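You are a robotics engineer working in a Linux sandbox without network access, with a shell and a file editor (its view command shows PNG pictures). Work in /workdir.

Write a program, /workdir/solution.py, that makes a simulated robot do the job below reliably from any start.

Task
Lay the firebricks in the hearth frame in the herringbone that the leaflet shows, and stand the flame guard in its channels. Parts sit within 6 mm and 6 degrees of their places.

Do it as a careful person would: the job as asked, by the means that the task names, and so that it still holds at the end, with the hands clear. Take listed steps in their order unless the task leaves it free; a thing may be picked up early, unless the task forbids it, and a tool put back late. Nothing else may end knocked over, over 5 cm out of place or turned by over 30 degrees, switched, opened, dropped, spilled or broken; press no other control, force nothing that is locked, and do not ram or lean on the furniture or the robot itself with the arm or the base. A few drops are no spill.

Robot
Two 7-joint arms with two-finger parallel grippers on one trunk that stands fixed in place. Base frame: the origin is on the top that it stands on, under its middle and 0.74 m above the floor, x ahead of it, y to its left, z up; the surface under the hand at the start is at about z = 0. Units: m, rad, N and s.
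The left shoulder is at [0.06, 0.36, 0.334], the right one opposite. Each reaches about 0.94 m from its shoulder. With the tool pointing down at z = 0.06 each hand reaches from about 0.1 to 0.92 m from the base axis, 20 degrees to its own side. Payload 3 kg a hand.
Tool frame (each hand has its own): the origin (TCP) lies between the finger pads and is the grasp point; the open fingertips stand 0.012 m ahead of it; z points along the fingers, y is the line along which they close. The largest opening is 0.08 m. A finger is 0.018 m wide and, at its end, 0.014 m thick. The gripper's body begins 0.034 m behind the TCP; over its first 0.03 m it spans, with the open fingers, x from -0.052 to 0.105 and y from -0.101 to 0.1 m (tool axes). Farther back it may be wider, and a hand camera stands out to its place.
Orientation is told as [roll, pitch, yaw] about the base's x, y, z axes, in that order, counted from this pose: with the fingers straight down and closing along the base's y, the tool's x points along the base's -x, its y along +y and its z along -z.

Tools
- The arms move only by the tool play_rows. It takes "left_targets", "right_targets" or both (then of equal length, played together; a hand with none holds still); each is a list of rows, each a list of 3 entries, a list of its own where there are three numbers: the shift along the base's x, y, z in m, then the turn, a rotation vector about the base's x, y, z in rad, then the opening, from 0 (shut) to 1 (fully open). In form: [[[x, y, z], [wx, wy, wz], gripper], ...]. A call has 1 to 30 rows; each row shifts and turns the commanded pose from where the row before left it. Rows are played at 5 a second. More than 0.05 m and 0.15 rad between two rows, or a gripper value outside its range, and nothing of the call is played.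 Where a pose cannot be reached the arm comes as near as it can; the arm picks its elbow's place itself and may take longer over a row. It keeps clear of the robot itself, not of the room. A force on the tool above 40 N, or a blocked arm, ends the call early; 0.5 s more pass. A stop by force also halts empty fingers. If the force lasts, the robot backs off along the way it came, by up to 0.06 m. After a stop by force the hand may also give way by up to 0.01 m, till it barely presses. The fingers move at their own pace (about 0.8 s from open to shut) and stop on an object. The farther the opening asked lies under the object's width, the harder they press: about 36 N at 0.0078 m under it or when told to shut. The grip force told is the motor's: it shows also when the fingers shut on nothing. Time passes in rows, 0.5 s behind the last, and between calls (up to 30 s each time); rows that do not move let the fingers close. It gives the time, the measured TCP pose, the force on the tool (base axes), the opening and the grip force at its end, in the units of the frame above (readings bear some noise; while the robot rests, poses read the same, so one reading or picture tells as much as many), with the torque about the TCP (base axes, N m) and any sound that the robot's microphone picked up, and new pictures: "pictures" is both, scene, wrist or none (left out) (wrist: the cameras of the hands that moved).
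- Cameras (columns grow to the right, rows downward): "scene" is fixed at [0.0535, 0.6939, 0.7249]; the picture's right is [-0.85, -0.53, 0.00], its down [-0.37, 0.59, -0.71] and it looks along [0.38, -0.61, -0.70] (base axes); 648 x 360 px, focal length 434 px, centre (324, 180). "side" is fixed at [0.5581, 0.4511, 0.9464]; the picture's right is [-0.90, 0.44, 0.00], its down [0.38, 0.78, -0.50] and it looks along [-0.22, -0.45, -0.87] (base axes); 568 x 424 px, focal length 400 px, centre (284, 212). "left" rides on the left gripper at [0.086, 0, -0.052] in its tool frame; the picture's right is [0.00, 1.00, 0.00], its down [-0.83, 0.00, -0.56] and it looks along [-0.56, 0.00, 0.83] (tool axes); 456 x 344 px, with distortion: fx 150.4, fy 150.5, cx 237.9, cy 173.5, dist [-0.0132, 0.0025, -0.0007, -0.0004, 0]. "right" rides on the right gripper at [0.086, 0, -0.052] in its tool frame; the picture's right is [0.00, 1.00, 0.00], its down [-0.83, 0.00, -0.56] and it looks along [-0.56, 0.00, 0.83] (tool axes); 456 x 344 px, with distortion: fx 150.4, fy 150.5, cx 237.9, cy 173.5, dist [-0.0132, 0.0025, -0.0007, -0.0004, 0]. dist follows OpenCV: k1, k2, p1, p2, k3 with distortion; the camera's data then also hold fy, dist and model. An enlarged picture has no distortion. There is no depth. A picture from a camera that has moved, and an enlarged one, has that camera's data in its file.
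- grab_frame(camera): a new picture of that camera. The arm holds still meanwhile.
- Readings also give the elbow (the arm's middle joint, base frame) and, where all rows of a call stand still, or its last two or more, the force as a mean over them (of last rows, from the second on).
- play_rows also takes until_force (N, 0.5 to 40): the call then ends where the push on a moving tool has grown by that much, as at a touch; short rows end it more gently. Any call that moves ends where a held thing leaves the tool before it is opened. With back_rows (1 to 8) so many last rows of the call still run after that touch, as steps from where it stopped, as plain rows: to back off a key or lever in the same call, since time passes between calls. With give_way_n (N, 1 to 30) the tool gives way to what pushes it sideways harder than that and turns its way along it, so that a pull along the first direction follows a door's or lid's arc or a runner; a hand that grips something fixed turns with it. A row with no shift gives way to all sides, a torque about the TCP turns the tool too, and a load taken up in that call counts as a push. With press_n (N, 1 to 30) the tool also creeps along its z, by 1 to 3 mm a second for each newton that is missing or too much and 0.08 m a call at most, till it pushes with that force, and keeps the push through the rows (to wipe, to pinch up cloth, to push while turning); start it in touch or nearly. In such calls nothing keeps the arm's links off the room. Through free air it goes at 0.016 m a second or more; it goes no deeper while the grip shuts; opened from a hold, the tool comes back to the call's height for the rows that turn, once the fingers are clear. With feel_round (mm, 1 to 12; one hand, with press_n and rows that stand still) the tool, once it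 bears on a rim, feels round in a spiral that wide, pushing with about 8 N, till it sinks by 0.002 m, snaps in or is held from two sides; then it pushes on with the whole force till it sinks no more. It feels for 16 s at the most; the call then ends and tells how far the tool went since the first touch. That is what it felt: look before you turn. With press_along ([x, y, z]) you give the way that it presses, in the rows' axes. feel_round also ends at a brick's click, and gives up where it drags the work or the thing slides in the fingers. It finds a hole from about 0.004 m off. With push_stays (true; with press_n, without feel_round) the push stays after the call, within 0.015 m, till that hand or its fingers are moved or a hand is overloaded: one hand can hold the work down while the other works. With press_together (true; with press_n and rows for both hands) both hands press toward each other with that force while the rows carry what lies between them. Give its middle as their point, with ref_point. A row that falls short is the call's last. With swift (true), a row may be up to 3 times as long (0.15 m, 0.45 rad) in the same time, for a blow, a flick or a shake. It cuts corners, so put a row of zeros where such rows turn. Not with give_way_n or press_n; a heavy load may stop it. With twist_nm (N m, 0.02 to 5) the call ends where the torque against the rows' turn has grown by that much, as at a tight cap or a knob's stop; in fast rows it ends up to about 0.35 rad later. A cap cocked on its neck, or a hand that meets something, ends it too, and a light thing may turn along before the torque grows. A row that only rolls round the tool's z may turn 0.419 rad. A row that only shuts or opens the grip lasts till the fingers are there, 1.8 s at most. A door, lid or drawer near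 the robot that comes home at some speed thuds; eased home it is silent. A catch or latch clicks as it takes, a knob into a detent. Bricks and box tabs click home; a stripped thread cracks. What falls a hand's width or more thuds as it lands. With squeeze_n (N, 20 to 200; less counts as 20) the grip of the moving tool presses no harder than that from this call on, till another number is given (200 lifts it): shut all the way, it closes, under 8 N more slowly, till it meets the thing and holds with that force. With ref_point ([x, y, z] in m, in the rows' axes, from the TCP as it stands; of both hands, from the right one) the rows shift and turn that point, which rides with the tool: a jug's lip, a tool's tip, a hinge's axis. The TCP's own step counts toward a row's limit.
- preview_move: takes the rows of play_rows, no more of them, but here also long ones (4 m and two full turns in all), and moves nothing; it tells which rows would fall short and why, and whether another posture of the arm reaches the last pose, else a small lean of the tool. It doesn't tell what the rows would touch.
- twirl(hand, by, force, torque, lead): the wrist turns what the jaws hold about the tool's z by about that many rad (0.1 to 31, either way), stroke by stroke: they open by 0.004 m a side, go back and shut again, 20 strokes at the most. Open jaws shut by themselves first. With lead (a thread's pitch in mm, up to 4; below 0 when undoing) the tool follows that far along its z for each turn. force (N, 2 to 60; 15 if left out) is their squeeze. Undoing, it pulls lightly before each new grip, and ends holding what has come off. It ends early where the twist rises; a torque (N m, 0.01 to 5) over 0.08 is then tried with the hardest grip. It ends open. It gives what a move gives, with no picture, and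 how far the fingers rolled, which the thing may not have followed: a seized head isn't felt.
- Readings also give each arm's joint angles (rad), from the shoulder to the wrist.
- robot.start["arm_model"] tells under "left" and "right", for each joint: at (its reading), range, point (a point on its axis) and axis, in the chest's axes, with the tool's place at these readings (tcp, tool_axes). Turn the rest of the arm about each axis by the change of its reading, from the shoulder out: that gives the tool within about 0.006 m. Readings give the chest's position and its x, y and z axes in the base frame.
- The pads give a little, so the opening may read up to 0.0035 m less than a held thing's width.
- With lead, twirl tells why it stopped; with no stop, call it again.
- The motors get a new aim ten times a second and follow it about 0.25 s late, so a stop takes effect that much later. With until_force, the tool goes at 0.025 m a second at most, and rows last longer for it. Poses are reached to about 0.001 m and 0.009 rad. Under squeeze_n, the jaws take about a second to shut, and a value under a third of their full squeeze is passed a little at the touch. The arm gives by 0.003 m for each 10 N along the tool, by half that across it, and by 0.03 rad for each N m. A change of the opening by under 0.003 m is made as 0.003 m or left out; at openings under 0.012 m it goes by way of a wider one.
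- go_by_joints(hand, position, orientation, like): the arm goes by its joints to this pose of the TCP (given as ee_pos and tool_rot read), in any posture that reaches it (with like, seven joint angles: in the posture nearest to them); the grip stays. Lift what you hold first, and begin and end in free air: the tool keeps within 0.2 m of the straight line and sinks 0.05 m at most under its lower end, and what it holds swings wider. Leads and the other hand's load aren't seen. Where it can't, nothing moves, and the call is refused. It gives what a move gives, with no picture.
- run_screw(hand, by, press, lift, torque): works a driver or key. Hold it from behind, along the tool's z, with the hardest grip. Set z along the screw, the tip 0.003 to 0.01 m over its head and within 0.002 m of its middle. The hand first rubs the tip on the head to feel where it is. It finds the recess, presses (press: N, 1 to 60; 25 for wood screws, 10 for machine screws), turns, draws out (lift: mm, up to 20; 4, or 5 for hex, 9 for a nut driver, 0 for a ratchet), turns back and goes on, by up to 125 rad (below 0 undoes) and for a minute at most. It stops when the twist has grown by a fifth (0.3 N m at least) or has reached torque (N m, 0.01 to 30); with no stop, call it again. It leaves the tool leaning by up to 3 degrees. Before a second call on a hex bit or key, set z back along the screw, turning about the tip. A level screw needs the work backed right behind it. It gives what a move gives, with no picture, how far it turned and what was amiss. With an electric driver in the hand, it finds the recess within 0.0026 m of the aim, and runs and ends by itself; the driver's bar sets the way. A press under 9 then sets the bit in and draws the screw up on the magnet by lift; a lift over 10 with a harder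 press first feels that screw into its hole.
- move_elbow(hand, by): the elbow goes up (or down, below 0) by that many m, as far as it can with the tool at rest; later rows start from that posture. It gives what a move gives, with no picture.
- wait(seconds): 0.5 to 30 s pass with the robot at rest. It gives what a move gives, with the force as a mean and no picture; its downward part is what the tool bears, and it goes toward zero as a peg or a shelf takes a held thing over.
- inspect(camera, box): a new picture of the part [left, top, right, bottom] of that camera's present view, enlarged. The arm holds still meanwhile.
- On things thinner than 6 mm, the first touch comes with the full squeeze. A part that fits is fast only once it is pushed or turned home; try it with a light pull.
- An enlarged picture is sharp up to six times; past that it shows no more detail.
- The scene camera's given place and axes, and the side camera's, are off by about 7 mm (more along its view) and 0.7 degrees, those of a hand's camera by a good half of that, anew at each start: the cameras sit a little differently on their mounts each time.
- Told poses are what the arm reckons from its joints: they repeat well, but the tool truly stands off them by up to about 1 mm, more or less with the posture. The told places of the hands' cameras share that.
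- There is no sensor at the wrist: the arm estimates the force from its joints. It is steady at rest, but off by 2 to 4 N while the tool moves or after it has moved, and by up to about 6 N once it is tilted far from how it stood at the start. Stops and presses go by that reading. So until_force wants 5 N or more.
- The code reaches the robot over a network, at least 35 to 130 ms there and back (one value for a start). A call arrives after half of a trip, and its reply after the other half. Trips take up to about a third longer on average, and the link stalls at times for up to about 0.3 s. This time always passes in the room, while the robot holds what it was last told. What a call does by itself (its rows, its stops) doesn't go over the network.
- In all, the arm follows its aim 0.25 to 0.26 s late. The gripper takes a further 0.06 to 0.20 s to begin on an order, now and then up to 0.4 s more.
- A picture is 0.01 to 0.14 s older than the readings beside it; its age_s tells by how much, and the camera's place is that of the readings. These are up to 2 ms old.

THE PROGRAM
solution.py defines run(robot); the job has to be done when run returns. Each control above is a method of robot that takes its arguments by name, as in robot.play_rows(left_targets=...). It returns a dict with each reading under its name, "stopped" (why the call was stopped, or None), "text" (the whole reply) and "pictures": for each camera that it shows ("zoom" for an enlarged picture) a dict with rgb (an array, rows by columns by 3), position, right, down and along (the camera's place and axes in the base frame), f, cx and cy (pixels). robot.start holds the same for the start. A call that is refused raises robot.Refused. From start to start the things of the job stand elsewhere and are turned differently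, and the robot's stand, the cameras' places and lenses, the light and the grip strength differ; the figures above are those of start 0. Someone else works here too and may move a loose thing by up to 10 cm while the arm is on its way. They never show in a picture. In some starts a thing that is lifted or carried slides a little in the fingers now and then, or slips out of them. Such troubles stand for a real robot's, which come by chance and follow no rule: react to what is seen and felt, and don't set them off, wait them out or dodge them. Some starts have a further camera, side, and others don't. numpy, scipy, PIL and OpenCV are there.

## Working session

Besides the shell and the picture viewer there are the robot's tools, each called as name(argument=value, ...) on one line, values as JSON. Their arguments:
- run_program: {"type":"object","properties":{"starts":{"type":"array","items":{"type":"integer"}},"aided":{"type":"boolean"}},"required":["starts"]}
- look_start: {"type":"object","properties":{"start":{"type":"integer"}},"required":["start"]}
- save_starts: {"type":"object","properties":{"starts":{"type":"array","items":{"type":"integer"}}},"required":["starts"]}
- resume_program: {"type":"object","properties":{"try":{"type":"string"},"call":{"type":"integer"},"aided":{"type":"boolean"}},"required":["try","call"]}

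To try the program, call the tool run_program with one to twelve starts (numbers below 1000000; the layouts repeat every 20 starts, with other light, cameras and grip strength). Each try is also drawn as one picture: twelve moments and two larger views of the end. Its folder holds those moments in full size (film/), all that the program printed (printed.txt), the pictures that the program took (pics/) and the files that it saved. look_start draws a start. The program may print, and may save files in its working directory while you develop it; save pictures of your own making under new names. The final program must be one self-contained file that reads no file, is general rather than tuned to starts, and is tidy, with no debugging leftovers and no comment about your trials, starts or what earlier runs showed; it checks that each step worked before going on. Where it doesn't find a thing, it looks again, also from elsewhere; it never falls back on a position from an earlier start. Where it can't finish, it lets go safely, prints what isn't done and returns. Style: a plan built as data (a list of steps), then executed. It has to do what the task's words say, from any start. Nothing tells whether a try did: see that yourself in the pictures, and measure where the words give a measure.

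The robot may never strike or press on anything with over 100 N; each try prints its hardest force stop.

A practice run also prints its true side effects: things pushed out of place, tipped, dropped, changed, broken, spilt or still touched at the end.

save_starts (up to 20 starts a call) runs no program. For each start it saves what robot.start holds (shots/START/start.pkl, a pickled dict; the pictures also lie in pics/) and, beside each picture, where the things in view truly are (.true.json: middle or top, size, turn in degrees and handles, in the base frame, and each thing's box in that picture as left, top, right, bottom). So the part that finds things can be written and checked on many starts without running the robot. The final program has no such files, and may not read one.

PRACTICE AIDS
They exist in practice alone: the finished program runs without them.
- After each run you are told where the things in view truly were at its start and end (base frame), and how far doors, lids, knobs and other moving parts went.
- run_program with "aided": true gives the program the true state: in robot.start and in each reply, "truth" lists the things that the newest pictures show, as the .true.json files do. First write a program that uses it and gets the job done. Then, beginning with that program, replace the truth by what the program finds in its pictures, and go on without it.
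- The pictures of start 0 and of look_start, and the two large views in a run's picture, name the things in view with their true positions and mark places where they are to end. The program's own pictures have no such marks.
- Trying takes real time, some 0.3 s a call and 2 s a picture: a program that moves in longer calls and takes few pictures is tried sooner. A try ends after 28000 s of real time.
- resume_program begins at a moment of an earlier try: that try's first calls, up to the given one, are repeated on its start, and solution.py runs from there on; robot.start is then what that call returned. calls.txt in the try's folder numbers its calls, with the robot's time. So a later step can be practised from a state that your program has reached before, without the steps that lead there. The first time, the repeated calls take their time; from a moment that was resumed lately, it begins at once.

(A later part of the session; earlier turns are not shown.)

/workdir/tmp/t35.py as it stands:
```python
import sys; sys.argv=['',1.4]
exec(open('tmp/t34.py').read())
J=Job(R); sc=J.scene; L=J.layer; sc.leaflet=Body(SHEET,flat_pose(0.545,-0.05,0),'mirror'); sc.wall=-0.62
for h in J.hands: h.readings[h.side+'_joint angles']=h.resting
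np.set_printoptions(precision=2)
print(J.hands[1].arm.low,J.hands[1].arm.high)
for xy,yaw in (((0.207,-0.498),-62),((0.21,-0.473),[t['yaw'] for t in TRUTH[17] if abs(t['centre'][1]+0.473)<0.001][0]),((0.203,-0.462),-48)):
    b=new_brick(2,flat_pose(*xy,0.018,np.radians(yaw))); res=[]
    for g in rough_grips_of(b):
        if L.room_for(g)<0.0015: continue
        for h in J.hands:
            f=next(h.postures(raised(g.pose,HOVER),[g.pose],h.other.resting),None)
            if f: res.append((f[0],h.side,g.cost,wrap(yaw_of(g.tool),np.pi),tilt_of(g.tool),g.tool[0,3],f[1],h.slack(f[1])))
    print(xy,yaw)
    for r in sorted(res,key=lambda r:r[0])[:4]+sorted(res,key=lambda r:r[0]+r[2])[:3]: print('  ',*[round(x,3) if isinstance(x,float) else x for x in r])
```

```bash
cd /workdir && sed -i "s/\['',1.4\]/['','1.4']/" tmp/t35.py && python tmp/t35.py
```

```text
[-2.86 -1.73 -2.86  0.1  -2.86 -0.58 -3.65] [2.86 1.73 2.86 3.04 2.86 3.12 2.08]
(0.207, -0.498) -62
   1.461 right 4.38 0.5 0.55 -0.02 [ 1.05  0.4  -1.45  2.98  0.62  0.82 -0.51] 0.001
   1.857 right 1.75 0.35 0.0 0.0 [-1.39  0.19  0.92  2.88  2.31 -0.21  1.07] 0.015
   1.857 right 1.0 -0.2 0.0 0.0 [-1.39  0.19  0.92  2.88  2.31 -0.21  1.62] 0.016
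   1.858 right 1.0 0.2 0.0 0.0 [-1.39  0.19  0.92  2.89  2.31 -0.21  1.23] 0.016
   1.864 right 0.0 0.0 0.0 0.0 [-1.42  0.19  0.95  2.89  2.28 -0.21  1.46] 0.019
   1.925 right 0.39 0.0 0.0 0.013 [-1.27  0.16  0.81  2.9   2.44 -0.18  1.31] 0.015
   1.996 right 0.78 0.0 0.0 0.026 [-1.18  0.13  0.73  2.91  2.54 -0.16  1.23] 0.017
(0.21, -0.473) 96.0
   1.823 right 2.53 0.35 0.0 -0.026 [-1.37  0.2   0.91  2.87  2.31 -0.22  1.46] 0.016
   1.825 right 1.78 0.2 0.0 -0.026 [-1.38  0.2   0.92  2.87  2.3  -0.22  1.62] 0.016
   1.826 right 3.28 0.5 0.0 -0.026 [-1.37  0.2   0.9   2.87  2.32 -0.22  1.31] 0.015
   1.828 right 0.78 0.0 0.0 0.026 [-1.39  0.2   0.93  2.87  2.29 -0.22 -1.3 ] 0.016
   1.934 right 0.39 0.0 0.0 0.013 [-1.21  0.17  0.77  2.87  2.46 -0.19 -1.46] 0.012
   1.936 right 0.39 0.0 0.0 -0.013 [-1.22  0.17  0.78  2.87  2.45 -0.19  1.7 ] 0.012
   1.828 right 0.78 0.0 0.0 0.026 [-1.39  0.2   0.93  2.87  2.29 -0.22 -1.3 ] 0.016
(0.203, -0.462) -48
   0.133 right 4.49 0.5 0.8 0.021 [-0.54  0.17  0.01  2.8  -0.16  0.97 -0.04] 0.016
   0.201 right 4.1 0.5 0.8 0.008 [-0.49  0.15 -0.02  2.84 -0.15  0.95 -0.04] 0.026
   0.276 right 4.49 0.5 0.8 -0.005 [-0.43  0.13 -0.06  2.88 -0.13  0.93 -0.04] 0.03
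   0.279 right 3.74 0.35 0.8 -0.005 [-0.39  0.14 -0.16  2.87 -0.03  0.94 -0.04] 0.013
   1.998 right 0.0 0.0 0.0 0.0 [-1.05  0.13  0.66  2.91  2.6  -0.15  0.99] 0.017
   1.913 right 0.39 0.0 0.0 -0.013 [-1.07  0.15  0.66  2.87  2.57 -0.17  0.99] 0.023
   1.835 right 0.78 0.0 0.0 -0.026 [-1.15  0.18  0.74  2.85  2.48 -0.2   1.07] 0.021
```

```bash
cd /workdir && ls && wc -l src/*.py && cat src/a_head.py src/b_geom.py src/c_arm.py src/d_things.py
```

```text
build.py
devtail.py
dv.py
ed.py
hooks.py
lib0.py
mont.py
pics
rp.py
runs
shots
solution.py
src
src_v1
st.py
start0
tmp
truth20.pkl
   28 src/a_head.py
  145 src/b_geom.py
  159 src/c_arm.py
  111 src/d_things.py
  206 src/e_view.py
  175 src/f_find.py
  305 src/g_hand.py
  199 src/h_survey.py
  282 src/i_bricks.py
  106 src/j_guard.py
   85 src/k_run.py
 1801 total
"""Lays the firebricks in the hearth frame as the leaflet shows and stands the flame guard in its channels.

The job is a list of steps (see make_plan), which run() works through. All things are found with
the two hand cameras: a coarse search in a plan view, then a fit of their edges. Lengths are in
metres, angles in radians, and a pose is a 4 x 4 matrix in the base frame.
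"""
import itertools
from collections.abc import Callable
from contextlib import suppress
from dataclasses import dataclass, field
from functools import partial

import cv2
import numpy as np
from scipy.spatial.transform import Rotation

HANDS = ("left", "right")
UP = np.array([0.0, 0.0, 1.0])


class Trouble(Exception):
    """A step did not work out."""


class Touch(Trouble):
    """A move was ended by a force."""


# ---------------------------------------------------------------------------------- geometry

def pose(position=(0, 0, 0), turn=(0, 0, 0)):
    """The pose with this position and rotation vector."""
    result = np.eye(4)
    result[:3, :3] = cv2.Rodrigues(np.array(turn, float))[0]
    result[:3, 3] = position
    return result


def flat_pose(x, y, z, yaw=0.0):
    return pose((x, y, z), (0, 0, yaw))


def shifted(a, by):
    return pose(by) @ a


def raised(a, by):
    return shifted(a, by * UP)


def inverse(a):
    result = np.eye(4)
    result[:3, :3] = a[:3, :3].T
    result[:3, 3] = -a[:3, :3].T @ a[:3, 3]
    return result


def tidy(a):
    """The pose without the rounding errors that products pile up."""
    return pose(a[:3, 3], Rotation.from_matrix(a[:3, :3]).as_rotvec())


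def apply(a, points):
    return np.asarray(points) @ a[:3, :3].T + a[:3, 3]


def turn_between(a, b):
    """The rotation vector, in base axes, that takes pose a to pose b."""
    return Rotation.from_matrix(b[:3, :3] @ a[:3, :3].T).as_rotvec()


def angle(a, b):
    return float(np.linalg.norm(turn_between(a, b)))


def distance(a, b):
    return float(np.linalg.norm(a[:3, 3] - b[:3, 3]))


def yaw_of(a):
    return float(np.arctan2(a[1, 0], a[0, 0]))


def tilt_of(a):
    return float(np.arccos(min(1.0, abs(a[2, 2]))))


def levelled(a):
    return flat_pose(*a[:3, 3], yaw_of(a))


def wrap(angle, period=2 * np.pi):
    return (angle + period / 2) % period - period / 2


def unit(v):
    return v / np.linalg.norm(v, axis=-1, keepdims=True)


FINGERS_DOWN = pose(turn=(0, np.pi, 0))
CORNERS = np.array(list(itertools.product((-1.0, 1.0), repeat=3)))
FILLING = np.array(list(itertools.product(np.linspace(-1, 1, 9), np.linspace(-1, 1, 9), (-1.0, 1.0))))


def tool_pose(x, y, z, yaw=0.0, pitch=0.0):
    """A tool pose; a positive pitch turns the hand camera toward straight down."""
    return flat_pose(x, y, z, yaw) @ pose(turn=(0, pitch, 0)) @ FINGERS_DOWN


class Boxes:
    """A set of oriented boxes."""

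    def __init__(self, poses=(), halves=()):
        self.poses = np.array(poses, float).reshape(-1, 4, 4)
        self.halves = np.array(halves, float).reshape(-1, 3)

    @classmethod
    def spanning(cls, *spans):
        """Boxes from spans (x0, x1, y0, y1, z0, z1)."""
        spans = np.array(spans, float).reshape(-1, 3, 2)
        return cls([pose(s.mean(1)) for s in spans], np.abs(spans[..., 1] - spans[..., 0]) / 2)

    def __len__(self):
        return len(self.poses)

    def __add__(self, other):
        return Boxes(np.concatenate([self.poses, other.poses]), np.concatenate([self.halves, other.halves]))

    def at(self, a):
        return Boxes(a @ self.poses, self.halves)

    def grown(self, by):
        return Boxes(self.poses, self.halves + by)

    def corners(self):
        return np.concatenate([apply(a, CORNERS * half) for a, half in zip(self.poses, self.halves)])

    def local(self, points):
        """Points (..., 3) in the axes of each box: (..., box, 3)."""
        return np.einsum("...bi,bij->...bj", points[..., None, :] - self.poses[:, :3, 3], self.poses[:, :3, :3])

    def distance_to(self, points):
        """The signed distance from each point to the nearest box."""
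        if not len(self):
            return np.ones(points.shape[:-1])
        over = np.abs(self.local(points)) - self.halves
        return (np.linalg.norm(np.maximum(over, 0), axis=-1) + np.minimum(over.max(-1), 0)).min(-1)

    def gap_to(self, other):
        """The smallest gap between the two sets along a separating axis; negative where they overlap."""
        if not len(self) or not len(other):
            return 1.0
        a, b = np.broadcast_arrays(self.poses[:, None, :3, :3].swapaxes(2, 3), other.poses[None, :, :3, :3].swapaxes(2, 3))
        crossed = np.cross(a[:, :, :, None], b[:, :, None]).reshape(len(self), len(other), 9, 3)
        axes = np.concatenate([a, b, crossed], 2)
        length = np.linalg.norm(axes, axis=-1)
        between = other.poses[None, :, :3, 3] - self.poses[:, None, :3, 3]
        gap = (np.abs(axes @ between[..., None]) - np.abs(axes @ a.swapaxes(2, 3)) @ self.halves[:, None, :, None]
               - np.abs(axes @ b.swapaxes(2, 3)) @ other.halves[None, :, :, None])[..., 0]
        return float(np.where(length > 1e-3, gap / np.maximum(length, 1e-3), -1.0).max(-1).min())

    def hide(self, points, eye):
        """Which of the points are hidden from the eye by a box."""
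        hidden = np.zeros(len(points), bool)
        for chunk in np.array_split(np.arange(len(points)), len(points) // 4000 + 1):
            start = self.local(eye)[..., None]
            way = self.poses[:, :3, :3].swapaxes(1, 2) @ (points[chunk] - eye).T + 1e-12
            low, high = (-self.halves[..., None] - start) / way, (self.halves[..., None] - start) / way
            enter, leave = np.minimum(low, high).max(1), np.maximum(low, high).min(1)
            hidden[chunk] = ((enter < leave) & (leave > 0) & (enter < 1)).any(0)
        return hidden


# ---------------------------------------------------------------------------------- the arms

FINGERTIP = 0.012
MAX_OPENING = 0.08
HAND_BODY = Boxes.spanning((-0.021, 0.021, -0.101, 0.101, -0.060, -0.034), (-0.031, 0.031, -0.103, 0.103, -0.105, -0.060),
                           (-0.052, -0.028, -0.022, 0.022, -0.090, -0.040), (0.030, 0.080, -0.012, 0.012, -0.105, -0.060),
                           (0.072, 0.112, -0.022, 0.022, -0.088, -0.044))


def finger_boxes(opening):
    """The pads and the shanks of the fingers, in the tool frame."""
    y = opening / 2
    return Boxes.spanning(*[span for s in (-1, 1) for span in (
        (-0.009, 0.009, s * y, s * (y + 0.014), -0.009, FINGERTIP),
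        (-0.011, 0.011, s * (y + 0.003), s * (y + 0.027), -0.034, -0.009))])


def spin(axis, angles):
    """Rotation matrices about one axis."""
    cross = np.cross(np.eye(3), axis)
    angles = np.asarray(angles)[..., None, None]
    return np.eye(3) + np.sin(angles) * cross + (1 - np.cos(angles)) * (cross @ cross)


def angle_about(axis, a, b):
    """The turn about the axis that takes vectors a to vectors b."""
    a, b = a - (a @ axis)[..., None] * axis, b - (b @ axis)[..., None] * axis
    return np.arctan2(np.cross(a, b) @ axis, (a * b).sum(-1))


def two_turns(first, second, a, b, sign):
    """Angles about two perpendicular axes with spin(first) spin(second) a = b; NaN where there are none."""
    rest = (a * a).sum(-1) - (b @ first) ** 2 - (a @ second) ** 2
    rest = sign * np.sqrt(np.where(rest >= 0, rest, np.nan))
    middle = (b @ first)[..., None] * first + (a @ second)[..., None] * second + rest[..., None] * np.cross(first, second)
    return angle_about(first, middle, b), angle_about(second, a, middle)


class Arm:
    """Kinematics of one arm with a spherical shoulder, and its links as strings of balls."""

    def __init__(self, model, chest):
        self.rest = np.array(model["at"])
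        self.low, self.high = np.array(model["range"]).T
        self.points = apply(chest, model["point"])
        self.axes = unit(np.array(model["axis"]) @ chest[:3, :3].T)
        tool = pose(model["tcp"])
        tool[:3, :3] = Rotation.from_matrix(np.array(model["tool_axes"]).T).as_matrix()
        self.tool = chest @ tool
        self.shoulder = self.points[0]
        self.links, self.centres, self.radii = self._balls()

    def _balls(self):
        shoulder, _, upper, elbow, wrist, _, flange = self.points
        axes, ahead = self.axes, self.tool[:3, 2]
        forearm = axes[4] * np.sign(axes[4] @ (wrist - elbow))
        root = wrist - forearm * (forearm @ (wrist - elbow))
        side = axes[5] * np.sign(axes[5, 1])
        head = flange + ahead * (ahead @ (wrist - flange))
        tcp, across, camera = self.tool[:3, 3], self.tool[:3, 1], self.tool[:3, 0]
        strings = [(0, shoulder - 0.30 * UP, shoulder - 0.22 * UP, 0.075, 3), (0, shoulder - 0.18 * UP, shoulder - 0.06 * UP, 0.062, 4),
                   (1, shoulder - 0.07 * axes[1], shoulder + 0.07 * axes[1], 0.062, 3),
                   (2, shoulder + 0.25 * (upper - shoulder), shoulder + 0.8 * (upper - shoulder), 0.064, 4),
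                   (3, elbow - 0.072 * axes[3], elbow + 0.072 * axes[3], 0.062, 3),
                   (4, root + 0.06 * forearm, root + 0.17 * forearm, 0.062, 3),
                   (5, root + 0.22 * forearm + 0.05 * side, wrist + 0.075 * side, 0.045, 4),
                   (6, wrist, head - 0.01 * ahead, 0.058, 3), (7, head + 0.05 * ahead, head + 0.085 * ahead, 0.052, 2),
                   (8, tcp - 0.068 * ahead - 0.075 * across, tcp - 0.068 * ahead + 0.075 * across, 0.04, 5),
                   (8, tcp - 0.066 * ahead - 0.03 * camera, tcp - 0.066 * ahead + 0.09 * camera, 0.03, 4),
                   (8, tcp - 0.008 * ahead - 0.04 * across, tcp - 0.008 * ahead + 0.04 * across, 0.02, 3)]
        balls = [(link, a + t * (b - a), radius) for link, a, b, radius, count in strings for t in np.linspace(0, 1, count)]
        return (np.array(column) for column in zip(*balls))

    def _motions(self, joints):
        """How each link has moved from the rest posture: (..., link, 4, 4)."""
        motion = np.broadcast_to(np.eye(4), joints.shape[:-1] + (4, 4))
        motions = [motion]
        for k in range(7):
            step = np.array(motions[0])
            step[..., :3, :3] = spin(self.axes[k], joints[..., k] - self.rest[k])
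            step[..., :3, 3] = self.points[k] - step[..., :3, :3] @ self.points[k]
            motion = motion @ step
            motions.append(motion)
        return np.stack(motions + [motion], -3)

    def forward(self, joints):
        return self._motions(np.asarray(joints))[..., 7, :, :] @ self.tool

    def balls(self, joints):
        motions = self._motions(np.asarray(joints))[..., self.links, :, :]
        return (motions[..., :3, :3] @ self.centres[..., None])[..., 0] + motions[..., :3, 3]

    def postures(self, target, margin=0.06):
        """All sets of joint angles that reach the target, for a range of angles of the last joint."""
        axes, shoulder, elbow, wrist, flange = self.axes, *self.points[[0, 3, 4, 6]]
        last = np.linspace(self.low[6] + margin, self.high[6] - margin, 72) - self.rest[6]
        whole = target @ inverse(self.tool)
        undo = spin(axes[6], -last)
        turn = whole[:3, :3] @ undo
        reach = apply(whole, undo @ (wrist - flange) + flange) - shoulder
        fore, back = (v - (v @ axes[3]) * axes[3] for v in (wrist - elbow, shoulder - elbow))
        cosine = (fore @ fore + back @ back - (reach ** 2).sum(-1)) / (2 * np.linalg.norm(fore) * np.linalg.norm(back))
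        folded = angle_about(axes[3], fore, back)
        bend = folded - np.sign(folded) * np.arccos(np.where(np.abs(cosine) <= 1, cosine, np.nan))
        bent = spin(axes[3], bend)
        seen_from_forearm = (wrist - elbow) + (elbow - shoulder) @ bent
        seen_from_hand = (reach[:, None] @ turn)[:, 0]
        branches = []
        for wrist_sign, shoulder_sign in itertools.product((1, -1), repeat=2):
            fifth, sixth = two_turns(axes[4], axes[5], seen_from_hand, seen_from_forearm, wrist_sign)
            inner = turn @ spin(axes[5], -sixth) @ spin(axes[4], -fifth) @ bent.swapaxes(1, 2)
            first, second = two_turns(axes[0], axes[1], axes[2], inner @ axes[2], shoulder_sign)
            third = angle_about(axes[2], axes[1], spin(axes[1], -second) @ spin(axes[0], -first) @ inner @ axes[1])
            branches.append(np.stack([first, second, third, bend, fifth, sixth, last], -1))
        middle = (self.low + self.high) / 2
        joints = middle + wrap(np.array(branches) + self.rest - middle)
        return joints[((joints >= self.low + margin - 1e-6) & (joints <= self.high - margin + 1e-6)).all(-1)]

    def track(self, joints, poses, margin=0.05):
        """The postures in which the arm would follow the poses with the least motion; None where a joint ends."""
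        postures = []
        for target in poses:
            for _ in range(12):
                motions = self._motions(joints)
                tool = motions[7] @ self.tool
                miss = np.r_[target[:3, 3] - tool[:3, 3], 0.3 * turn_between(tool, target)]
                if np.linalg.norm(miss) < 0.0005:
                    break
                axes = (motions[:7, :3, :3] @ self.axes[..., None])[..., 0]
                points = (motions[:7, :3, :3] @ self.points[..., None])[..., 0] + motions[:7, :3, 3]
                effect = np.c_[np.cross(axes, tool[:3, 3] - points), 0.3 * axes].T
                for _ in range(2):
                    step = effect.T @ np.linalg.solve(effect @ effect.T + 2e-5 * np.eye(6), miss)
                    step *= min(1.0, 0.25 / np.abs(step).max())
                    effect[:, (joints + step < self.low + margin) | (joints + step > self.high - margin)] = 0
                joints = joints + step
            else:
                return None
            postures.append(joints)
        return np.array(postures)

    def own_gap(self, joints, balls):
        """The gap between the arm's outer links and its own base and upper arm."""
        inner, outer = self.links <= 2, (self.links >= 5) & (self.links <= 7)
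        gaps = (np.linalg.norm(balls[..., inner, None, :] - balls[..., None, outer, :], axis=-1)
                - self.radii[inner, None] - self.radii[outer]).min((-1, -2))
        tool = self.forward(joints)
        local = (balls[..., inner, :] - tool[..., None, :3, 3]) @ tool[..., :3, :3]
        return np.minimum(gaps, (HAND_BODY.distance_to(local) - self.radii[inner]).min(-1))

    def gap_to_balls(self, joints, balls, centres, radii):
        """The gap between this arm and the balls of the other one."""
        links = self.links <= 7
        gaps = (np.linalg.norm(balls[..., links, None, :] - centres, axis=-1) - self.radii[links, None] - radii).min((-1, -2))
        tool = self.forward(joints)
        local = (centres - tool[..., None, :3, 3]) @ tool[..., :3, :3]
        return np.minimum(gaps, (HAND_BODY.distance_to(local) - radii).min(-1))


# ---------------------------------------------------------------------------------- the things

CELL, COLUMNS, ROWS = 0.050, 5, 4
BRICKS = {2: 8, 1: 4}                       # how many there are of each length in cells
HALF_HEIGHT = 0.011
BOARD_TOP = 0.008
INSIDE = np.array([0.126, 0.101])           # half the room within the frame's rim
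FLOOR = 0.004                               # top of the frame's plate
SEAT = FLOOR + HALF_HEIGHT
POST_HEIGHT = 0.026
CHANNEL_Y = 0.115
POSTS = Boxes.spanning((-0.114, -0.098, -0.0053, 0.0053, 0, POST_HEIGHT), (0.098, 0.114, -0.0053, 0.0053, 0, POST_HEIGHT))
RIM = Boxes.spanning(*[span for s in (-1, 1) for x, y, more, z in ((0.126, 0.101, 0.003, (FLOOR, 0.013)), (0.128, 0.103, 0.002, (0.013, 0.016)))
                       for span in ((s * x, s * (x + more), -y - more, y + more, *z), (-x - more, x + more, s * y, s * (y + more), *z))])
FRAME = Boxes.spanning((-0.1295, 0.1295, -0.1045, 0.1225, 0, FLOOR)) + RIM + POSTS.at(pose((0, CHANNEL_Y, FLOOR)))
GUARD = Boxes.spanning((-0.110, 0.110, -0.0015, 0.0015, -0.030, 0.030))
GUARD_IN_POSTS = pose((0, 0, 0.030))
GUARD_IN_FRAME = pose((0, CHANNEL_Y, FLOOR)) @ GUARD_IN_POSTS
LEAFLET_LEAN = pose((0, 0, 0.003), (0, 0.53, 0))
SHEET = Boxes.spanning((0, 0.002, -0.210, 0.210, 0, 0.300)).at(LEAFLET_LEAN)
LEAFLET = Boxes.spanning((-0.003, 0.05, -0.215, 0.215, 0, 0.305)).at(LEAFLET_LEAN)              # with its prop, and room to spare
PANEL = apply(LEAFLET_LEAN, [(0, y, z) for z in (0.025, 0.095) for y in (-0.1072, -0.195)])     # the plan of the hearth
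TABLE = Boxes.spanning((-0.1, 1, -1, 1, -0.1, BOARD_TOP))
SIDE_WALL, BACK_WALL = Boxes.spanning((-0.5, 1, -0.3, 0, 0, 1.5)), Boxes.spanning((0.18, 0.5, -1, 1, 0, 1.5))    # the latter from the leaflet
NEAREST_WALL = -0.53                        # until it has looked round, the right arm keeps inside this y
TRUNK = Boxes.spanning((-0.12, 0.085, -0.05, 0.05, 0, 0.2), (-0.04, 0.04, -0.04, 0.04, 0.2, 0.6))


@dataclass(eq=False)
class Body:
    """A rigid thing made of boxes. `finish` is "clay", "iron" or "mirror"; `match` and `seen` come from its last fit."""
    shape: Boxes
    pose: np.ndarray
    finish: str
    match: float = 0.0
    seen: int = 0

    @property
    def boxes(self):
        return self.shape.at(self.pose)

    @property
    def half(self):
        return self.shape.halves[0]

    @property
    def cells(self):
        return int(round(2 * self.half[0] / CELL))

    @property
    def position(self):
        return self.pose[:3, 3]


def new_brick(cells, at):
    return Body(Boxes([np.eye(4)], [(cells * CELL / 2 - 0.0005, CELL / 2 - 0.0005, HALF_HEIGHT)]), at, "clay")


def half_turns(body):
    """The turns about its upright that leave a brick or the guard looking the same."""
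    count = 4 if body.cells == 1 else 2
    return [flat_pose(0, 0, 0, 2 * np.pi * k / count) for k in range(count)]


def boxes_of(bodies):
    return sum((body.boxes for body in bodies), Boxes())


@dataclass(frozen=True)
class Place:
    """The cells of one brick. Seen with the channels at the back, columns count from the left and rows from the front."""
    column: int
    row: int
    columns: int
    rows: int

    @property
    def cells(self):
        return self.columns * self.rows

    @property
    def half(self):
        return np.array([self.columns, self.rows]) * CELL / 2

    @property
    def centre(self):
        return np.array([self.column - COLUMNS / 2, self.row - ROWS / 2]) * CELL + self.half

    @property
    def pose(self):
        return flat_pose(*self.centre, SEAT, np.pi / 2 * (self.rows > 1))

    def borders(self, other, axis, sign):
        """Whether the other place adjoins this one on that side."""
        apart, reach = other.centre - self.centre, self.half + other.half
        return abs(sign * apart[axis] - reach[axis]) < 0.001 and abs(apart[1 - axis]) < reach[1 - axis] - 0.001

    def __str__(self):
        return f"the {'long' if self.cells == 2 else 'square'} brick at column {self.column + 1}, row {self.row + 1}"


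def laying_order(places):
    """Row by row from the front, as in the leaflet; within a row away from the bricks that are already there."""
    order, rest = [], list(places)
    while rest:
        order.append(min(rest, key=lambda place: (
            place.row, *(not any(place.borders(other, 0, sign) for other in order) for sign in (-1, 1)), place.column)))
        rest.remove(order[-1])
    return order
```

```bash
cd /workdir && cat src/g_hand.py src/h_survey.py
```

```text
# ---------------------------------------------------------------------------------- moving the hands

@dataclass
class Scene:
    """What is known of the room and of the things in it. `wall` is the side wall's y; `laid` gives the brick at each filled place."""
    wall: float = NEAREST_WALL
    leaflet: Body = None
    frame: Body = None
    holders: Body = None
    guard: Body = None
    guard_stands: bool = False
    loose: list = field(default_factory=list)
    laid: dict = field(default_factory=dict)

    @property
    def room(self):
        room = TABLE + TRUNK + SIDE_WALL.at(pose((0, self.wall, 0)))
        return room + (LEAFLET + BACK_WALL).at(self.leaflet.pose) if self.leaflet else room

    def things(self, *without):
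        things = [self.frame, self.holders, self.guard, *self.loose, *self.laid.values()]
        return boxes_of(thing for thing in things if thing and thing not in without)

    def obstacles(self, *without):
        return self.room + self.things(*without)

    def hiders(self, *without):
        """What may stand in a camera's way."""
        return self.leaflet.boxes + self.things(*without)


def glide(a, b, step=0.04, long_way=False):
    """The poses of the rows that lead from a to b."""
    swing = wrap(yaw_of(b) - yaw_of(a))
    swing -= long_way * np.copysign(2 * np.pi, swing)
    lean = turn_between(a, flat_pose(0, 0, 0, -swing) @ b)
    count = int(max(distance(a, b) / step, (abs(swing) + np.linalg.norm(lean)) / 0.13)) + 1
    return [flat_pose(*(a[:3, 3] + t * (b[:3, 3] - a[:3, 3])), t * swing) @ pose(turn=t * lean) @ shifted(a, -a[:3, 3])
            for t in np.arange(1, count + 1) / count]


def hand_boxes(opening):
    return HAND_BODY + finger_boxes(opening)


class Hand:
    """One arm with its gripper and camera. `load` is the body that it holds, `held` that body's pose in the tool frame."""

    def __init__(self, robot, side, readings, scene):
        self.robot, self.side, self.readings, self.scene = robot, side, readings, scene
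        chest = pose(readings["chest position"])
        chest[:3, :3] = np.array(readings["chest axes"]).T
        self.arm = Arm(readings["arm_model"][side], chest)
        self.lens = readings["pictures"][side]
        self.cast = float(np.median(redness_of(self.lens["rgb"])))
        self.mount, self.stance = Correction(), Correction()
        self.rest = tool_pose(0.40, self.arm.shoulder[1], 0.45)
        self.resting = min(self.arm.postures(self.rest), key=self.strain)
        self.calibrated = False
        self.other = self.load = self.held = None
        self.gap = MAX_OPENING

    @property
    def pose(self):
        result = pose(self.readings[f"{self.side}_ee_pos"])
        result[:3, :3] = Rotation.from_euler("xyz", self.readings[f"{self.side}_tool_rot"]).as_matrix()
        return result @ FINGERS_DOWN

    @property
    def joints(self):
        return np.array(self.readings[f"{self.side}_joint angles"])

    @property
    def opening(self):
        return self.readings[f"{self.side}_opening"]

    @property
    def shell(self):
        """The hand and its load, in the tool frame."""
        return hand_boxes(max(self.gap, self.opening)) + (self.load.shape.at(self.held) if self.load else Boxes())

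    # ---- looking

    def look(self, points=None, margin=6):
        """A picture of all that the camera sees, or one enlarged to these points."""
        size = np.array(self.lens["rgb"].shape[1::-1])
        box = [0, 0, *size]
        if points is not None:
            local = apply(inverse(self.pose @ CAMERA @ self.mount.pose), points)
            pixels = self.lens["f"] * local[:, :2] / np.maximum(local[:, 2:], 0.01) + (self.lens["cx"], self.lens["cy"])
            low, high = (pixels.min(0) - margin).clip(0, size), (pixels.max(0) + margin).clip(0, size)
            half = size / 2 * np.clip(((high - low) / size).max(), 1 / 6, 1)
            middle = ((low + high) / 2).clip(half, size - half)
            box = [*(middle - half), *(middle + half)]
        picture = self.robot.inspect(camera=self.side, box=[int(round(v)) for v in box])["pictures"]["zoom"]
        return View(picture, self.cast, self.mount, self.stance, (finger_boxes(self.opening).grown(0.0015) + PALM).at(self.pose))

    def views(self, points):
        return [self.look(), self.look(points)]

    # ---- single moves

    def command(self, control, **arguments):
        reply = control(**arguments)
        self.readings.update(reply)
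        self.stance = Correction()
        if self.load:
            self.load.pose = self.pose @ self.held
        stopped = reply["stopped"] or ""
        if self.load and ("left the tool" in stopped or self.opening < 0.001):
            self.load = None
            raise Trouble(f"the {self.side} hand has lost what it held")
        if stopped:
            raise (Touch if "force" in stopped else Trouble)(f"the {self.side} hand was {stopped}")

    def rows(self, path):
        return {f"{self.side}_targets": [[(b[:3, 3] - a[:3, 3]).tolist(), turn_between(a, b).tolist(), self.gap / MAX_OPENING]
                                         for a, b in zip([self.pose] + path, path)]}

    def follow(self, path, **options):
        for first in range(0, len(path), 30):
            part = path[first:first + 30]
            self.command(self.robot.play_rows, **self.rows(part), **options)
            if distance(self.pose, part[-1]) > 0.006 or angle(self.pose, part[-1]) > 0.05:
                raise Trouble(f"the {self.side} arm fell short")

    def move(self, goal, step=0.02, **options):
        self.follow(glide(self.pose, goal, step) + [goal], **options)

    def settle(self, goal):
        """Takes out what is left of a move's error."""
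        for _ in range(3):
            if distance(self.pose, goal) > 0.0003 or angle(self.pose, goal) > 0.003:
                self.move(goal, 0.005)

    def feel_to(self, goal, force=12):
        """Moves slowly, so that a touch stops the hand gently."""
        self.move(goal, 0.003, until_force=force)

    def touch(self, farthest, force=7, step=0.002):
        """Moves until the hand, or what it holds, bears on something. Tells whether it did."""
        try:
            self.move(farthest, step, until_force=force)
        except Touch:
            return True
        return False

    def open(self, gap):
        self.gap, self.load = gap, None
        self.follow([self.pose] * 2)

    def shut(self):
        self.gap = 0.0
        self.follow([self.pose] * 2)

    def set_down(self):
        """Lowers the load until it bears on something, lets it go and rises."""
        self.touch(raised(self.pose, -self.load.boxes.corners()[:, 2].min() - 0.004))
        self.open(min(self.opening + 0.016, MAX_OPENING))
        self.move(raised(self.pose, 0.04), 0.01)

    def hold(self, body):
        self.load, self.held = body, inverse(self.pose) @ body.pose

    # ---- postures and routes

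    def slack(self, joints, others=None):
        """The room that postures have to spare toward the arm itself, the other arm and the room."""
        arm, balls = self.arm, self.arm.balls(joints)
        other = self.other.arm.balls(self.other.joints if others is None else others)
        outer = (arm.links >= 2) & (arm.links <= 7)
        return np.min([arm.own_gap(joints, balls) - 0.029, arm.gap_to_balls(joints, balls, other, self.other.arm.radii) - 0.03,
                       (self.scene.room.distance_to(balls[..., outer, :]) - arm.radii[outer]).min(-1) - 0.02], 0)

    def strain(self, joints):
        """How awkward postures are: about 0.5 with the elbow up, 2 with the wrist turned over."""
        ends = np.minimum(joints - self.arm.low, self.arm.high - joints)
        return 0.3 * np.abs(joints[..., 2]) + 0.6 * np.abs(joints[..., 4]) + 2 * np.maximum(0.25 - ends, 0).sum(-1)

    def track(self, joints, path, others=None):
        """The postures along a path from these joints; None where the arm cannot follow it freely."""
        postures = self.arm.track(joints, path) if path else joints[None]
        if postures is None:
            return None
        slack = self.slack(np.vstack([joints, postures]), others)
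        return postures if slack.min() > min(0.0, slack[0] - 0.002) else None

    def postures(self, goal, then=(), others=None):
        """Pairs (effort, posture) at the goal from which the arm can go on along `then`, the easiest first."""
        joints = self.arm.postures(goal)
        slack = self.slack(joints, others) if len(joints) else np.zeros(0)
        efforts, last = self.strain(joints) + 20 * np.maximum(0.015 - slack, 0), np.inf
        for k in sorted(np.flatnonzero(slack > 0), key=lambda k: efforts[k])[:40]:
            if np.abs(joints[k] - last).max() > 0.15:
                last = joints[k]
                if self.track(last, list(then), others) is not None:
                    yield efforts[k], last

    def effort(self, goal, then=()):
        """How awkward it is to be at the goal and go on along `then` while the other arm rests; infinite if it cannot be done."""
        return next(self.postures(goal, then, self.other.resting), [np.inf])[0]

    def allowed(self, path):
        """Asks the robot whether it can follow the path."""
        thinned = path[::-1 - len(path) // 30][::-1]
        return not path or "fall short" not in self.robot.preview_move(**self.rows(thinned))["text"]

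    def routes(self, goal):
        """Paths to the goal, up, across and down, on which the hand and its load touch nothing; the lowest first."""
        start, shell, things = self.pose, self.shell, self.scene.obstacles(self.load)
        step = 0.025 if self.load else 0.04
        for height, detour, long_way in itertools.product((0.0, 0.075, 0.095, 0.125, 0.18, 0.32), (False, True), (False, True)):
            a, b = (raised(end, max(0.0, height - end[2, 3])) for end in (start, goal))
            across = glide(a, b, step, long_way)
            if detour:
                middle = across[len(across) // 2]
                middle = shifted(middle, (0.37 - middle[0, 3], 0, 0))
                across = glide(a, middle, step) + glide(middle, b, step)
            if all(shell.at(tool).gap_to(things) > 0.009 for tool in across[::-1] + [a]):
                yield glide(start, a, 0.02) + [a] + across + [b] + glide(b, goal, 0.025)

    def sweep(self, start, goal):
        """Postures by way of which the arm gets from one posture to another untouched; None if the search finds none."""
        shell, things = self.shell, self.scene.obstacles(self.load)
        least_slack = min(0.0, self.slack(np.array([start, goal])).min()) - 0.004
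        least_gap = min(0.015, *(shell.at(self.arm.forward(end)).gap_to(things) - 0.002 for end in (start, goal)))

        def free(a, b):
            between = np.linspace(a, b, int(np.abs(b - a).max() / 0.05) + 2)
            return self.slack(between).min() > least_slack and all(shell.at(tool).gap_to(things) > least_gap for tool in self.arm.forward(between))

        if least_gap < 0.005:
            return None
        dice, trees, found = np.random.default_rng(0), ([[start]], [[goal]]), [start, goal] if free(start, goal) else None
        for n in range(0 if found else 400):
            branch = trees[n % 2][dice.integers(len(trees[n % 2]))]
            step = dice.normal((0, -0.15, 0, -0.15, 0, 0, 0), 0.25) + dice.uniform(0, 0.4) * ((goal, start)[n % 2] - branch[-1])
            branch = branch + [np.clip(branch[-1] + step, self.arm.low + 0.08, self.arm.high - 0.08)]
            if free(*branch[-2:]):
                trees[n % 2].append(branch)
                nearest = min(trees[1 - n % 2], key=lambda other: np.linalg.norm(other[-1] - branch[-1]))
                if free(branch[-1], nearest[-1]):
                    found = (branch + nearest[::-1])[::(1, -1)[n % 2]]
                    break
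        stops = []
        while found and len(found) > 1:
            skip = next(k for k in range(len(found) - 1, 0, -1) if k == 1 or free(found[0], found[k]))
            stops += list(np.linspace(found[0], found[skip], int(np.abs(found[skip] - found[0]).max() / 0.9) + 2)[1:])
            found = found[skip:]
        return stops or None

    def swing(self, posture):
        """Rises clear of the things and goes by the joints into the posture. Tells whether there was a way."""
        for rise in (0.0, 0.03) if self.pose[2, 3] > 0.12 else (0.03, 0.0):
            climb = glide(self.pose, raised(self.pose, rise), 0.01) if rise else []
            start = self.arm.track(self.joints, [self.pose] + climb)
            stops = start is not None and self.sweep(start[-1], posture)
            if stops and self.allowed(climb):
                self.follow(climb)
                break
        else:
            return False
        for stop in stops:
            tool = self.arm.forward(stop)
            orientation = Rotation.from_matrix((tool @ FINGERS_DOWN)[:3, :3]).as_euler("xyz")
            try:
                self.command(self.robot.go_by_joints, hand=self.side, position=tool[:3, 3].tolist(),
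                             orientation=orientation.tolist(), like=stop.tolist())
            except self.robot.Refused:
                return False
        return True

    def travel(self, choices):
        """Goes to one of the choices (goal, then), so that the arm can go on along `then`. Gives that choice's index."""
        best = {k: found for k, choice in enumerate(choices) for found in itertools.islice(self.postures(*choice), 1)}
        order = sorted(best, key=lambda k: 2 * best[k][0] + 0.3 * abs(best[k][1][6] - self.joints[6]))
        for k in order:
            goal, then = choices[k]
            for path in itertools.islice(self.routes(goal), 8):
                postures = self.track(self.joints, path + list(then))
                if postures is not None and self.strain(postures[len(path) - 1]) < best[k][0] + 0.6 and self.allowed(path + list(then)):
                    self.follow(path)
                    return k
        for k, above in itertools.product(order, (0.03, 0.0, 0.08)):
            goal, then = choices[k]
            descent = glide(raised(goal, above), goal, 0.015)
            for _, posture in itertools.islice(self.postures(raised(goal, above), descent + list(then)), 3):
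                if self.swing(posture) and self.allowed(descent + list(then)):
                    self.follow(descent)
                    return k
        raise Trouble(f"the {self.side} arm finds no way")

    def go(self, goal):
        self.travel([(goal, ())])

    @property
    def parked(self):
        return np.abs(self.joints - self.resting).max() < 0.1

    def park(self):
        """Takes the arm out of the other's way, always in the same posture."""
        if not self.parked and not self.swing(self.resting):
            self.go(self.rest)


# ---------------------------------------------------------------------------------- looking round

ON_TABLE = spread(0.004, 0.0003, 0.001, 0.02)
IN_PLACE = spread(0.0004, 0.0001, 0.001, 0.004)
IN_POSTS = np.array([0.0007, 0.0003, 0.0002, 0.01, 0.001, 0.002])
BOARD_OFFSET = 0.315                        # from the leaflet's middle to that of each parts board
WALL_OFFSET = 0.57                          # the room that the right arm has between there and the side wall


def patch(x, y, half_x, half_y):
    return np.array([x, y, 0.02]) + CORNERS * (half_x, half_y, 0)


class Survey:
    """Finds the room and the things in it, and keeps the scene up to date."""

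    def __init__(self, scene, left, right):
        self.scene, self.left, self.right = scene, left, right
        self.places, self.leaflet_views = [], []
        self.frame_known = self.parts_known = self.checked = False
        self.rounds = 0

    def views_from(self, hand, tools, points):
        """Views of the points from each of the tool poses that the hand can get to."""
        hand.other.park()
        hand.gap, views = MAX_OPENING, []
        for tool in tools:
            if hand.shell.at(tool).gap_to(self.scene.obstacles()) > 0.012 and hand.effort(tool) < np.inf:
                hand.go(tool)
                views += hand.views(points)
        if not views:
            raise Trouble(f"the {hand.side} hand finds no place to look from")
        return views

    def read_leaflet(self):
        hand = self.right
        hand.other.park()
        for x, y in ((0.42, -0.15), (0.38, -0.28), (0.38, 0.0), (0.32, -0.15)):
            hand.go(tool_pose(x, y, 0.27, 0, -0.45))
            wide = hand.look()
            for rough in red_patches(wide)[:3]:
                close = hand.look(wide.at_height(rough, PANEL[:, 2]))
                for corners in red_patches(close)[:1]:
                    places = read_pattern(close, corners)
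                    if places:
                        self.places, self.leaflet_views = laying_order(places), [wide]
                        self.scene.leaflet = Body(SHEET, leaflet_pose(close, corners), "mirror")
                        self.scene.wall = self.scene.leaflet.position[1] - WALL_OFFSET
                        return
        raise Trouble("the leaflet's plan cannot be made out")

    def find_frame(self):
        scene = self.scene
        y = scene.leaflet.position[1]
        for x, aside, yaw in ((0.35, 0, 0), (0.33, -0.12, 0.6), (0.33, 0.12, -0.3)):
            views = self.views_from(self.right, [aimed_at((x, y + aside, 0), yaw, 0.45, 0.33)], patch(x, y + aside, 0.2, 0.25))
            if not (scene.frame and self.fit_hearth(views, [scene.frame.pose], (0.005,), 0.8)):
                if not self.fit_hearth(views, frame_guesses(views, scene.leaflet.boxes), (0.01, 0.005), 0.7):
                    continue
            self.frame_known = True
            return
        raise Trouble("the hearth frame is not to be seen")

    def fit_hearth(self, views, guesses, searches, enough):
        """Fits the frame, with the bricks that lie in it, from each guess. Keeps the best fit if its agreement is enough."""
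        scene, fits = self.scene, []
        hiders = scene.hiders(scene.frame, *scene.laid.values())
        for guess in guesses:
            frame = Body(FRAME, flat_pose(*guess[:2, 3], 0, yaw_of(guess)), "iron")
            bricks = [new_brick(brick.cells, frame.pose @ inverse(scene.frame.pose) @ brick.pose) for brick in scene.laid.values()]
            for search in searches:
                fit_edges(views, {frame: spread(search / 2, 0.001, 0.003, 3 * search), **{brick: IN_PLACE for brick in bricks}}, hiders, search, frame)
            fits.append([frame, *bricks])
        frame, *bricks = best = max(fits, key=agreement)
        if agreement(best) < enough:
            return False
        scene.frame = frame
        for laid, brick in zip(scene.laid.values(), bricks):
            laid.pose = brick.pose
        return True

    def follow_hearth(self, views):
        if not self.fit_hearth(views, [self.scene.frame.pose], (0.004,), 0.6):
            raise Trouble("the frame is not where it was")

    def frame_views(self, hand, stands):
        frame = self.scene.frame
        x, y, _ = frame.position - hand.arm.shoulder
        tools = [aimed_at(frame.position, np.arctan2(y, x) / 2 + yaw, pitch, 0.25) for yaw, pitch in stands]
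        return self.views_from(hand, tools, frame.boxes.corners())

    def calibrate(self, hand):
        """Finds how the hand's camera sits on its mount, from views of the frame."""
        frame = self.scene.frame
        views = self.frame_views(hand, ((0.9, 0.35), (0, 0.1), (-0.9, 0.35)))
        frame.pose = flat_pose(*frame.position[:2], 0, yaw_of(frame.pose))
        for search in (0.012, 0.005):
            fit_edges(views, {frame: ON_TABLE, hand.mount: MOUNT_ERROR}, self.scene.hiders(frame), search)
        fit_edges(views, {frame: ON_TABLE, hand.mount: MOUNT_ERROR, **{view.stance: STANCE_ERROR for view in views}}, self.scene.hiders(frame), 0.002)
        if frame.match < 0.85 or len(views) < 4:
            hand.mount.pose = np.eye(4)
            raise Trouble(f"the {hand.side} camera's views of the frame do not agree")
        hand.calibrated = True
        if hand is self.right:
            fit_edges(self.leaflet_views + views[::2], {self.scene.leaflet: spread(0.008, 0.0005, 0.002, 0.03)}, Boxes(), 0.012)

    def board_middle(self, hand):
        return np.array([0.37, self.scene.leaflet.position[1] + np.copysign(BOARD_OFFSET, hand.arm.shoulder[1]), BOARD_TOP])

    def board_views(self, hand):
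        """Views of the hand's side of the table; from elsewhere in each round."""
        x, y, _ = self.board_middle(hand)
        inward, height = -np.sign(y) * (0.0, 0.5, 0.25)[self.rounds % 3], (0.0, 0.05, 0.1)[self.rounds % 3]
        tools = [aimed_at((x + ahead, y, 0), inward, pitch, 0.31 + height) for ahead, pitch in ((0.05, 0.55), (-0.01, 0.2))]
        return self.views_from(hand, tools, patch(x, y, 0.17, 0.22))

    def check_hearth(self):
        """Looks over the hearth; a brick that does not lie at its place counts as loose again. Gives the views."""
        scene = self.scene
        views = self.frame_views(self.right, ((0.5, 0.45), (-0.4, 0.3)))
        self.follow_hearth(views)
        for place, brick in list(scene.laid.items()):
            if not self.is_seated(views, place, brick):
                del scene.laid[place]
                self.parts_known = False
        self.checked = scene.guard_stands and len(scene.laid) == len(self.places)
        return views

    def find_parts(self):
        """Checks which places are filled, and finds the guard and all bricks that are not in place."""
        scene = self.scene
        right, middle, left = self.board_views(self.right), self.check_hearth(), self.board_views(self.left)
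        self.rounds += 1
        y = scene.frame.position[1]
        areas = [(right, (0.10, 0.66, -0.72, y - 0.1)), (left, (0.10, 0.66, y + 0.1, 0.72)), (middle, (0.10, 0.60, y - 0.2, y + 0.2))]
        if not scene.guard_stands:
            guards = [find_guard(views, scene.leaflet.boxes + scene.frame.boxes.grown(0.01), area) for views, area in areas[:2]]
            scene.guard = max(guards, key=lambda guard: guard.match if guard else 0)
            if not scene.guard:
                raise Trouble("the flame guard is not to be seen")
            scene.holders = Body(POSTS, scene.guard.pose @ inverse(GUARD_IN_POSTS), "iron")
        scene.loose = []
        for top, (views, area) in itertools.product((0.028, 0.048), areas):
            known = scene.loose + list(scene.laid.values())
            wanted = {cells: count - sum(brick.cells == cells for brick in known) for cells, count in BRICKS.items()}
            if any(wanted.values()):
                scene.loose += find_bricks(views, wanted, known, scene.hiders(*known), [top], area)
        for place, brick in itertools.product(self.places, list(scene.loose)):
            if place not in scene.laid and brick in scene.loose and self.lies_at(place, brick):
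                scene.loose.remove(brick)
                scene.laid[place] = brick
        self.parts_known = len(scene.loose) + len(scene.laid) == len(self.places) or self.rounds % 3 == 0

    @staticmethod
    def guard_views(hand, guard):
        """Views of the standing guard's face and of its two ends."""
        hand.other.park()
        hand.gap = MAX_OPENING
        hand.travel([(aimed_at(guard.position, yaw_of(guard.pose) + side * (np.pi / 2 + aside), pitch, 0.2), ())
                     for side in (-1, 1) for aside, pitch in ((0, 0), (0.25, 0.2), (-0.25, 0.2))])
        ends = [apply(guard.pose, CORNERS * (0.02, 0.02, 0.03) + (side * 0.105, 0, 0)) for side in (-1, 1)]
        return [hand.look(points) for points in (guard.boxes.grown(0.01).corners(), *ends)]

    def measure_guard(self, hand):
        """Finds exactly where the guard stands in its holders."""
        guard, holders = self.scene.guard, self.scene.holders
        views = self.guard_views(hand, guard)
        for search in (0.008, 0.003):
            fit_edges(views, {holders: spread(0.004, 0.0003, 0.001, 0.02), guard: IN_POSTS}, self.scene.hiders(guard, holders), search, holders)
        if min(guard.match, holders.match) < 0.75:
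            raise Trouble("the guard is not where it was")

    def guard_stands(self, hand):
        """Looks whether the guard stands in the frame's channels."""
        scene, guard = self.scene, self.scene.guard
        views = self.guard_views(hand, guard)
        fit_edges(views, {guard: spread(0.0015, 0.001, 0.01, 0.005)}, scene.hiders(guard), 0.003)
        off = inverse(scene.frame.pose @ GUARD_IN_FRAME) @ guard.pose
        scene.guard_stands = guard.match > 0.8 and np.linalg.norm(off[:3, 3]) < 0.004 and tilt_of(off) < 0.05
        return scene.guard_stands

    def lies_at(self, place, brick):
        off = inverse(self.scene.frame.pose @ place.pose) @ brick.pose
        return (brick.cells == place.cells and np.hypot(*off[:2, 3]) < 0.0048 and abs(off[2, 3]) < 0.0035
                and abs(wrap(yaw_of(off), place.cells * np.pi / 2)) < 0.07 and tilt_of(off) < 0.08)

    def is_seated(self, views, place, brick):
        """Fits the brick to the views, and tells whether it lies flat at its place."""
        hiders = self.scene.hiders(brick)
        fit_edges(views, {brick: spread(0.001, 0.002, 0.04, 0.02)}, hiders, 0.002)
        seat = self.scene.frame.pose @ place.pose
        off = inverse(seat) @ brick.pose
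        if not is_brick(views, brick, hiders) or abs(off[2, 3]) > 0.0035 or tilt_of(off) > 0.08:
            return False
        brick.pose = seat @ flat_pose(*off[:2, 3], 0, yaw_of(off))
        fit_edges(views, {brick: spread(0.001, 0.0001, 0.001, 0.02)}, hiders, 0.001)
        return self.lies_at(place, brick)
```

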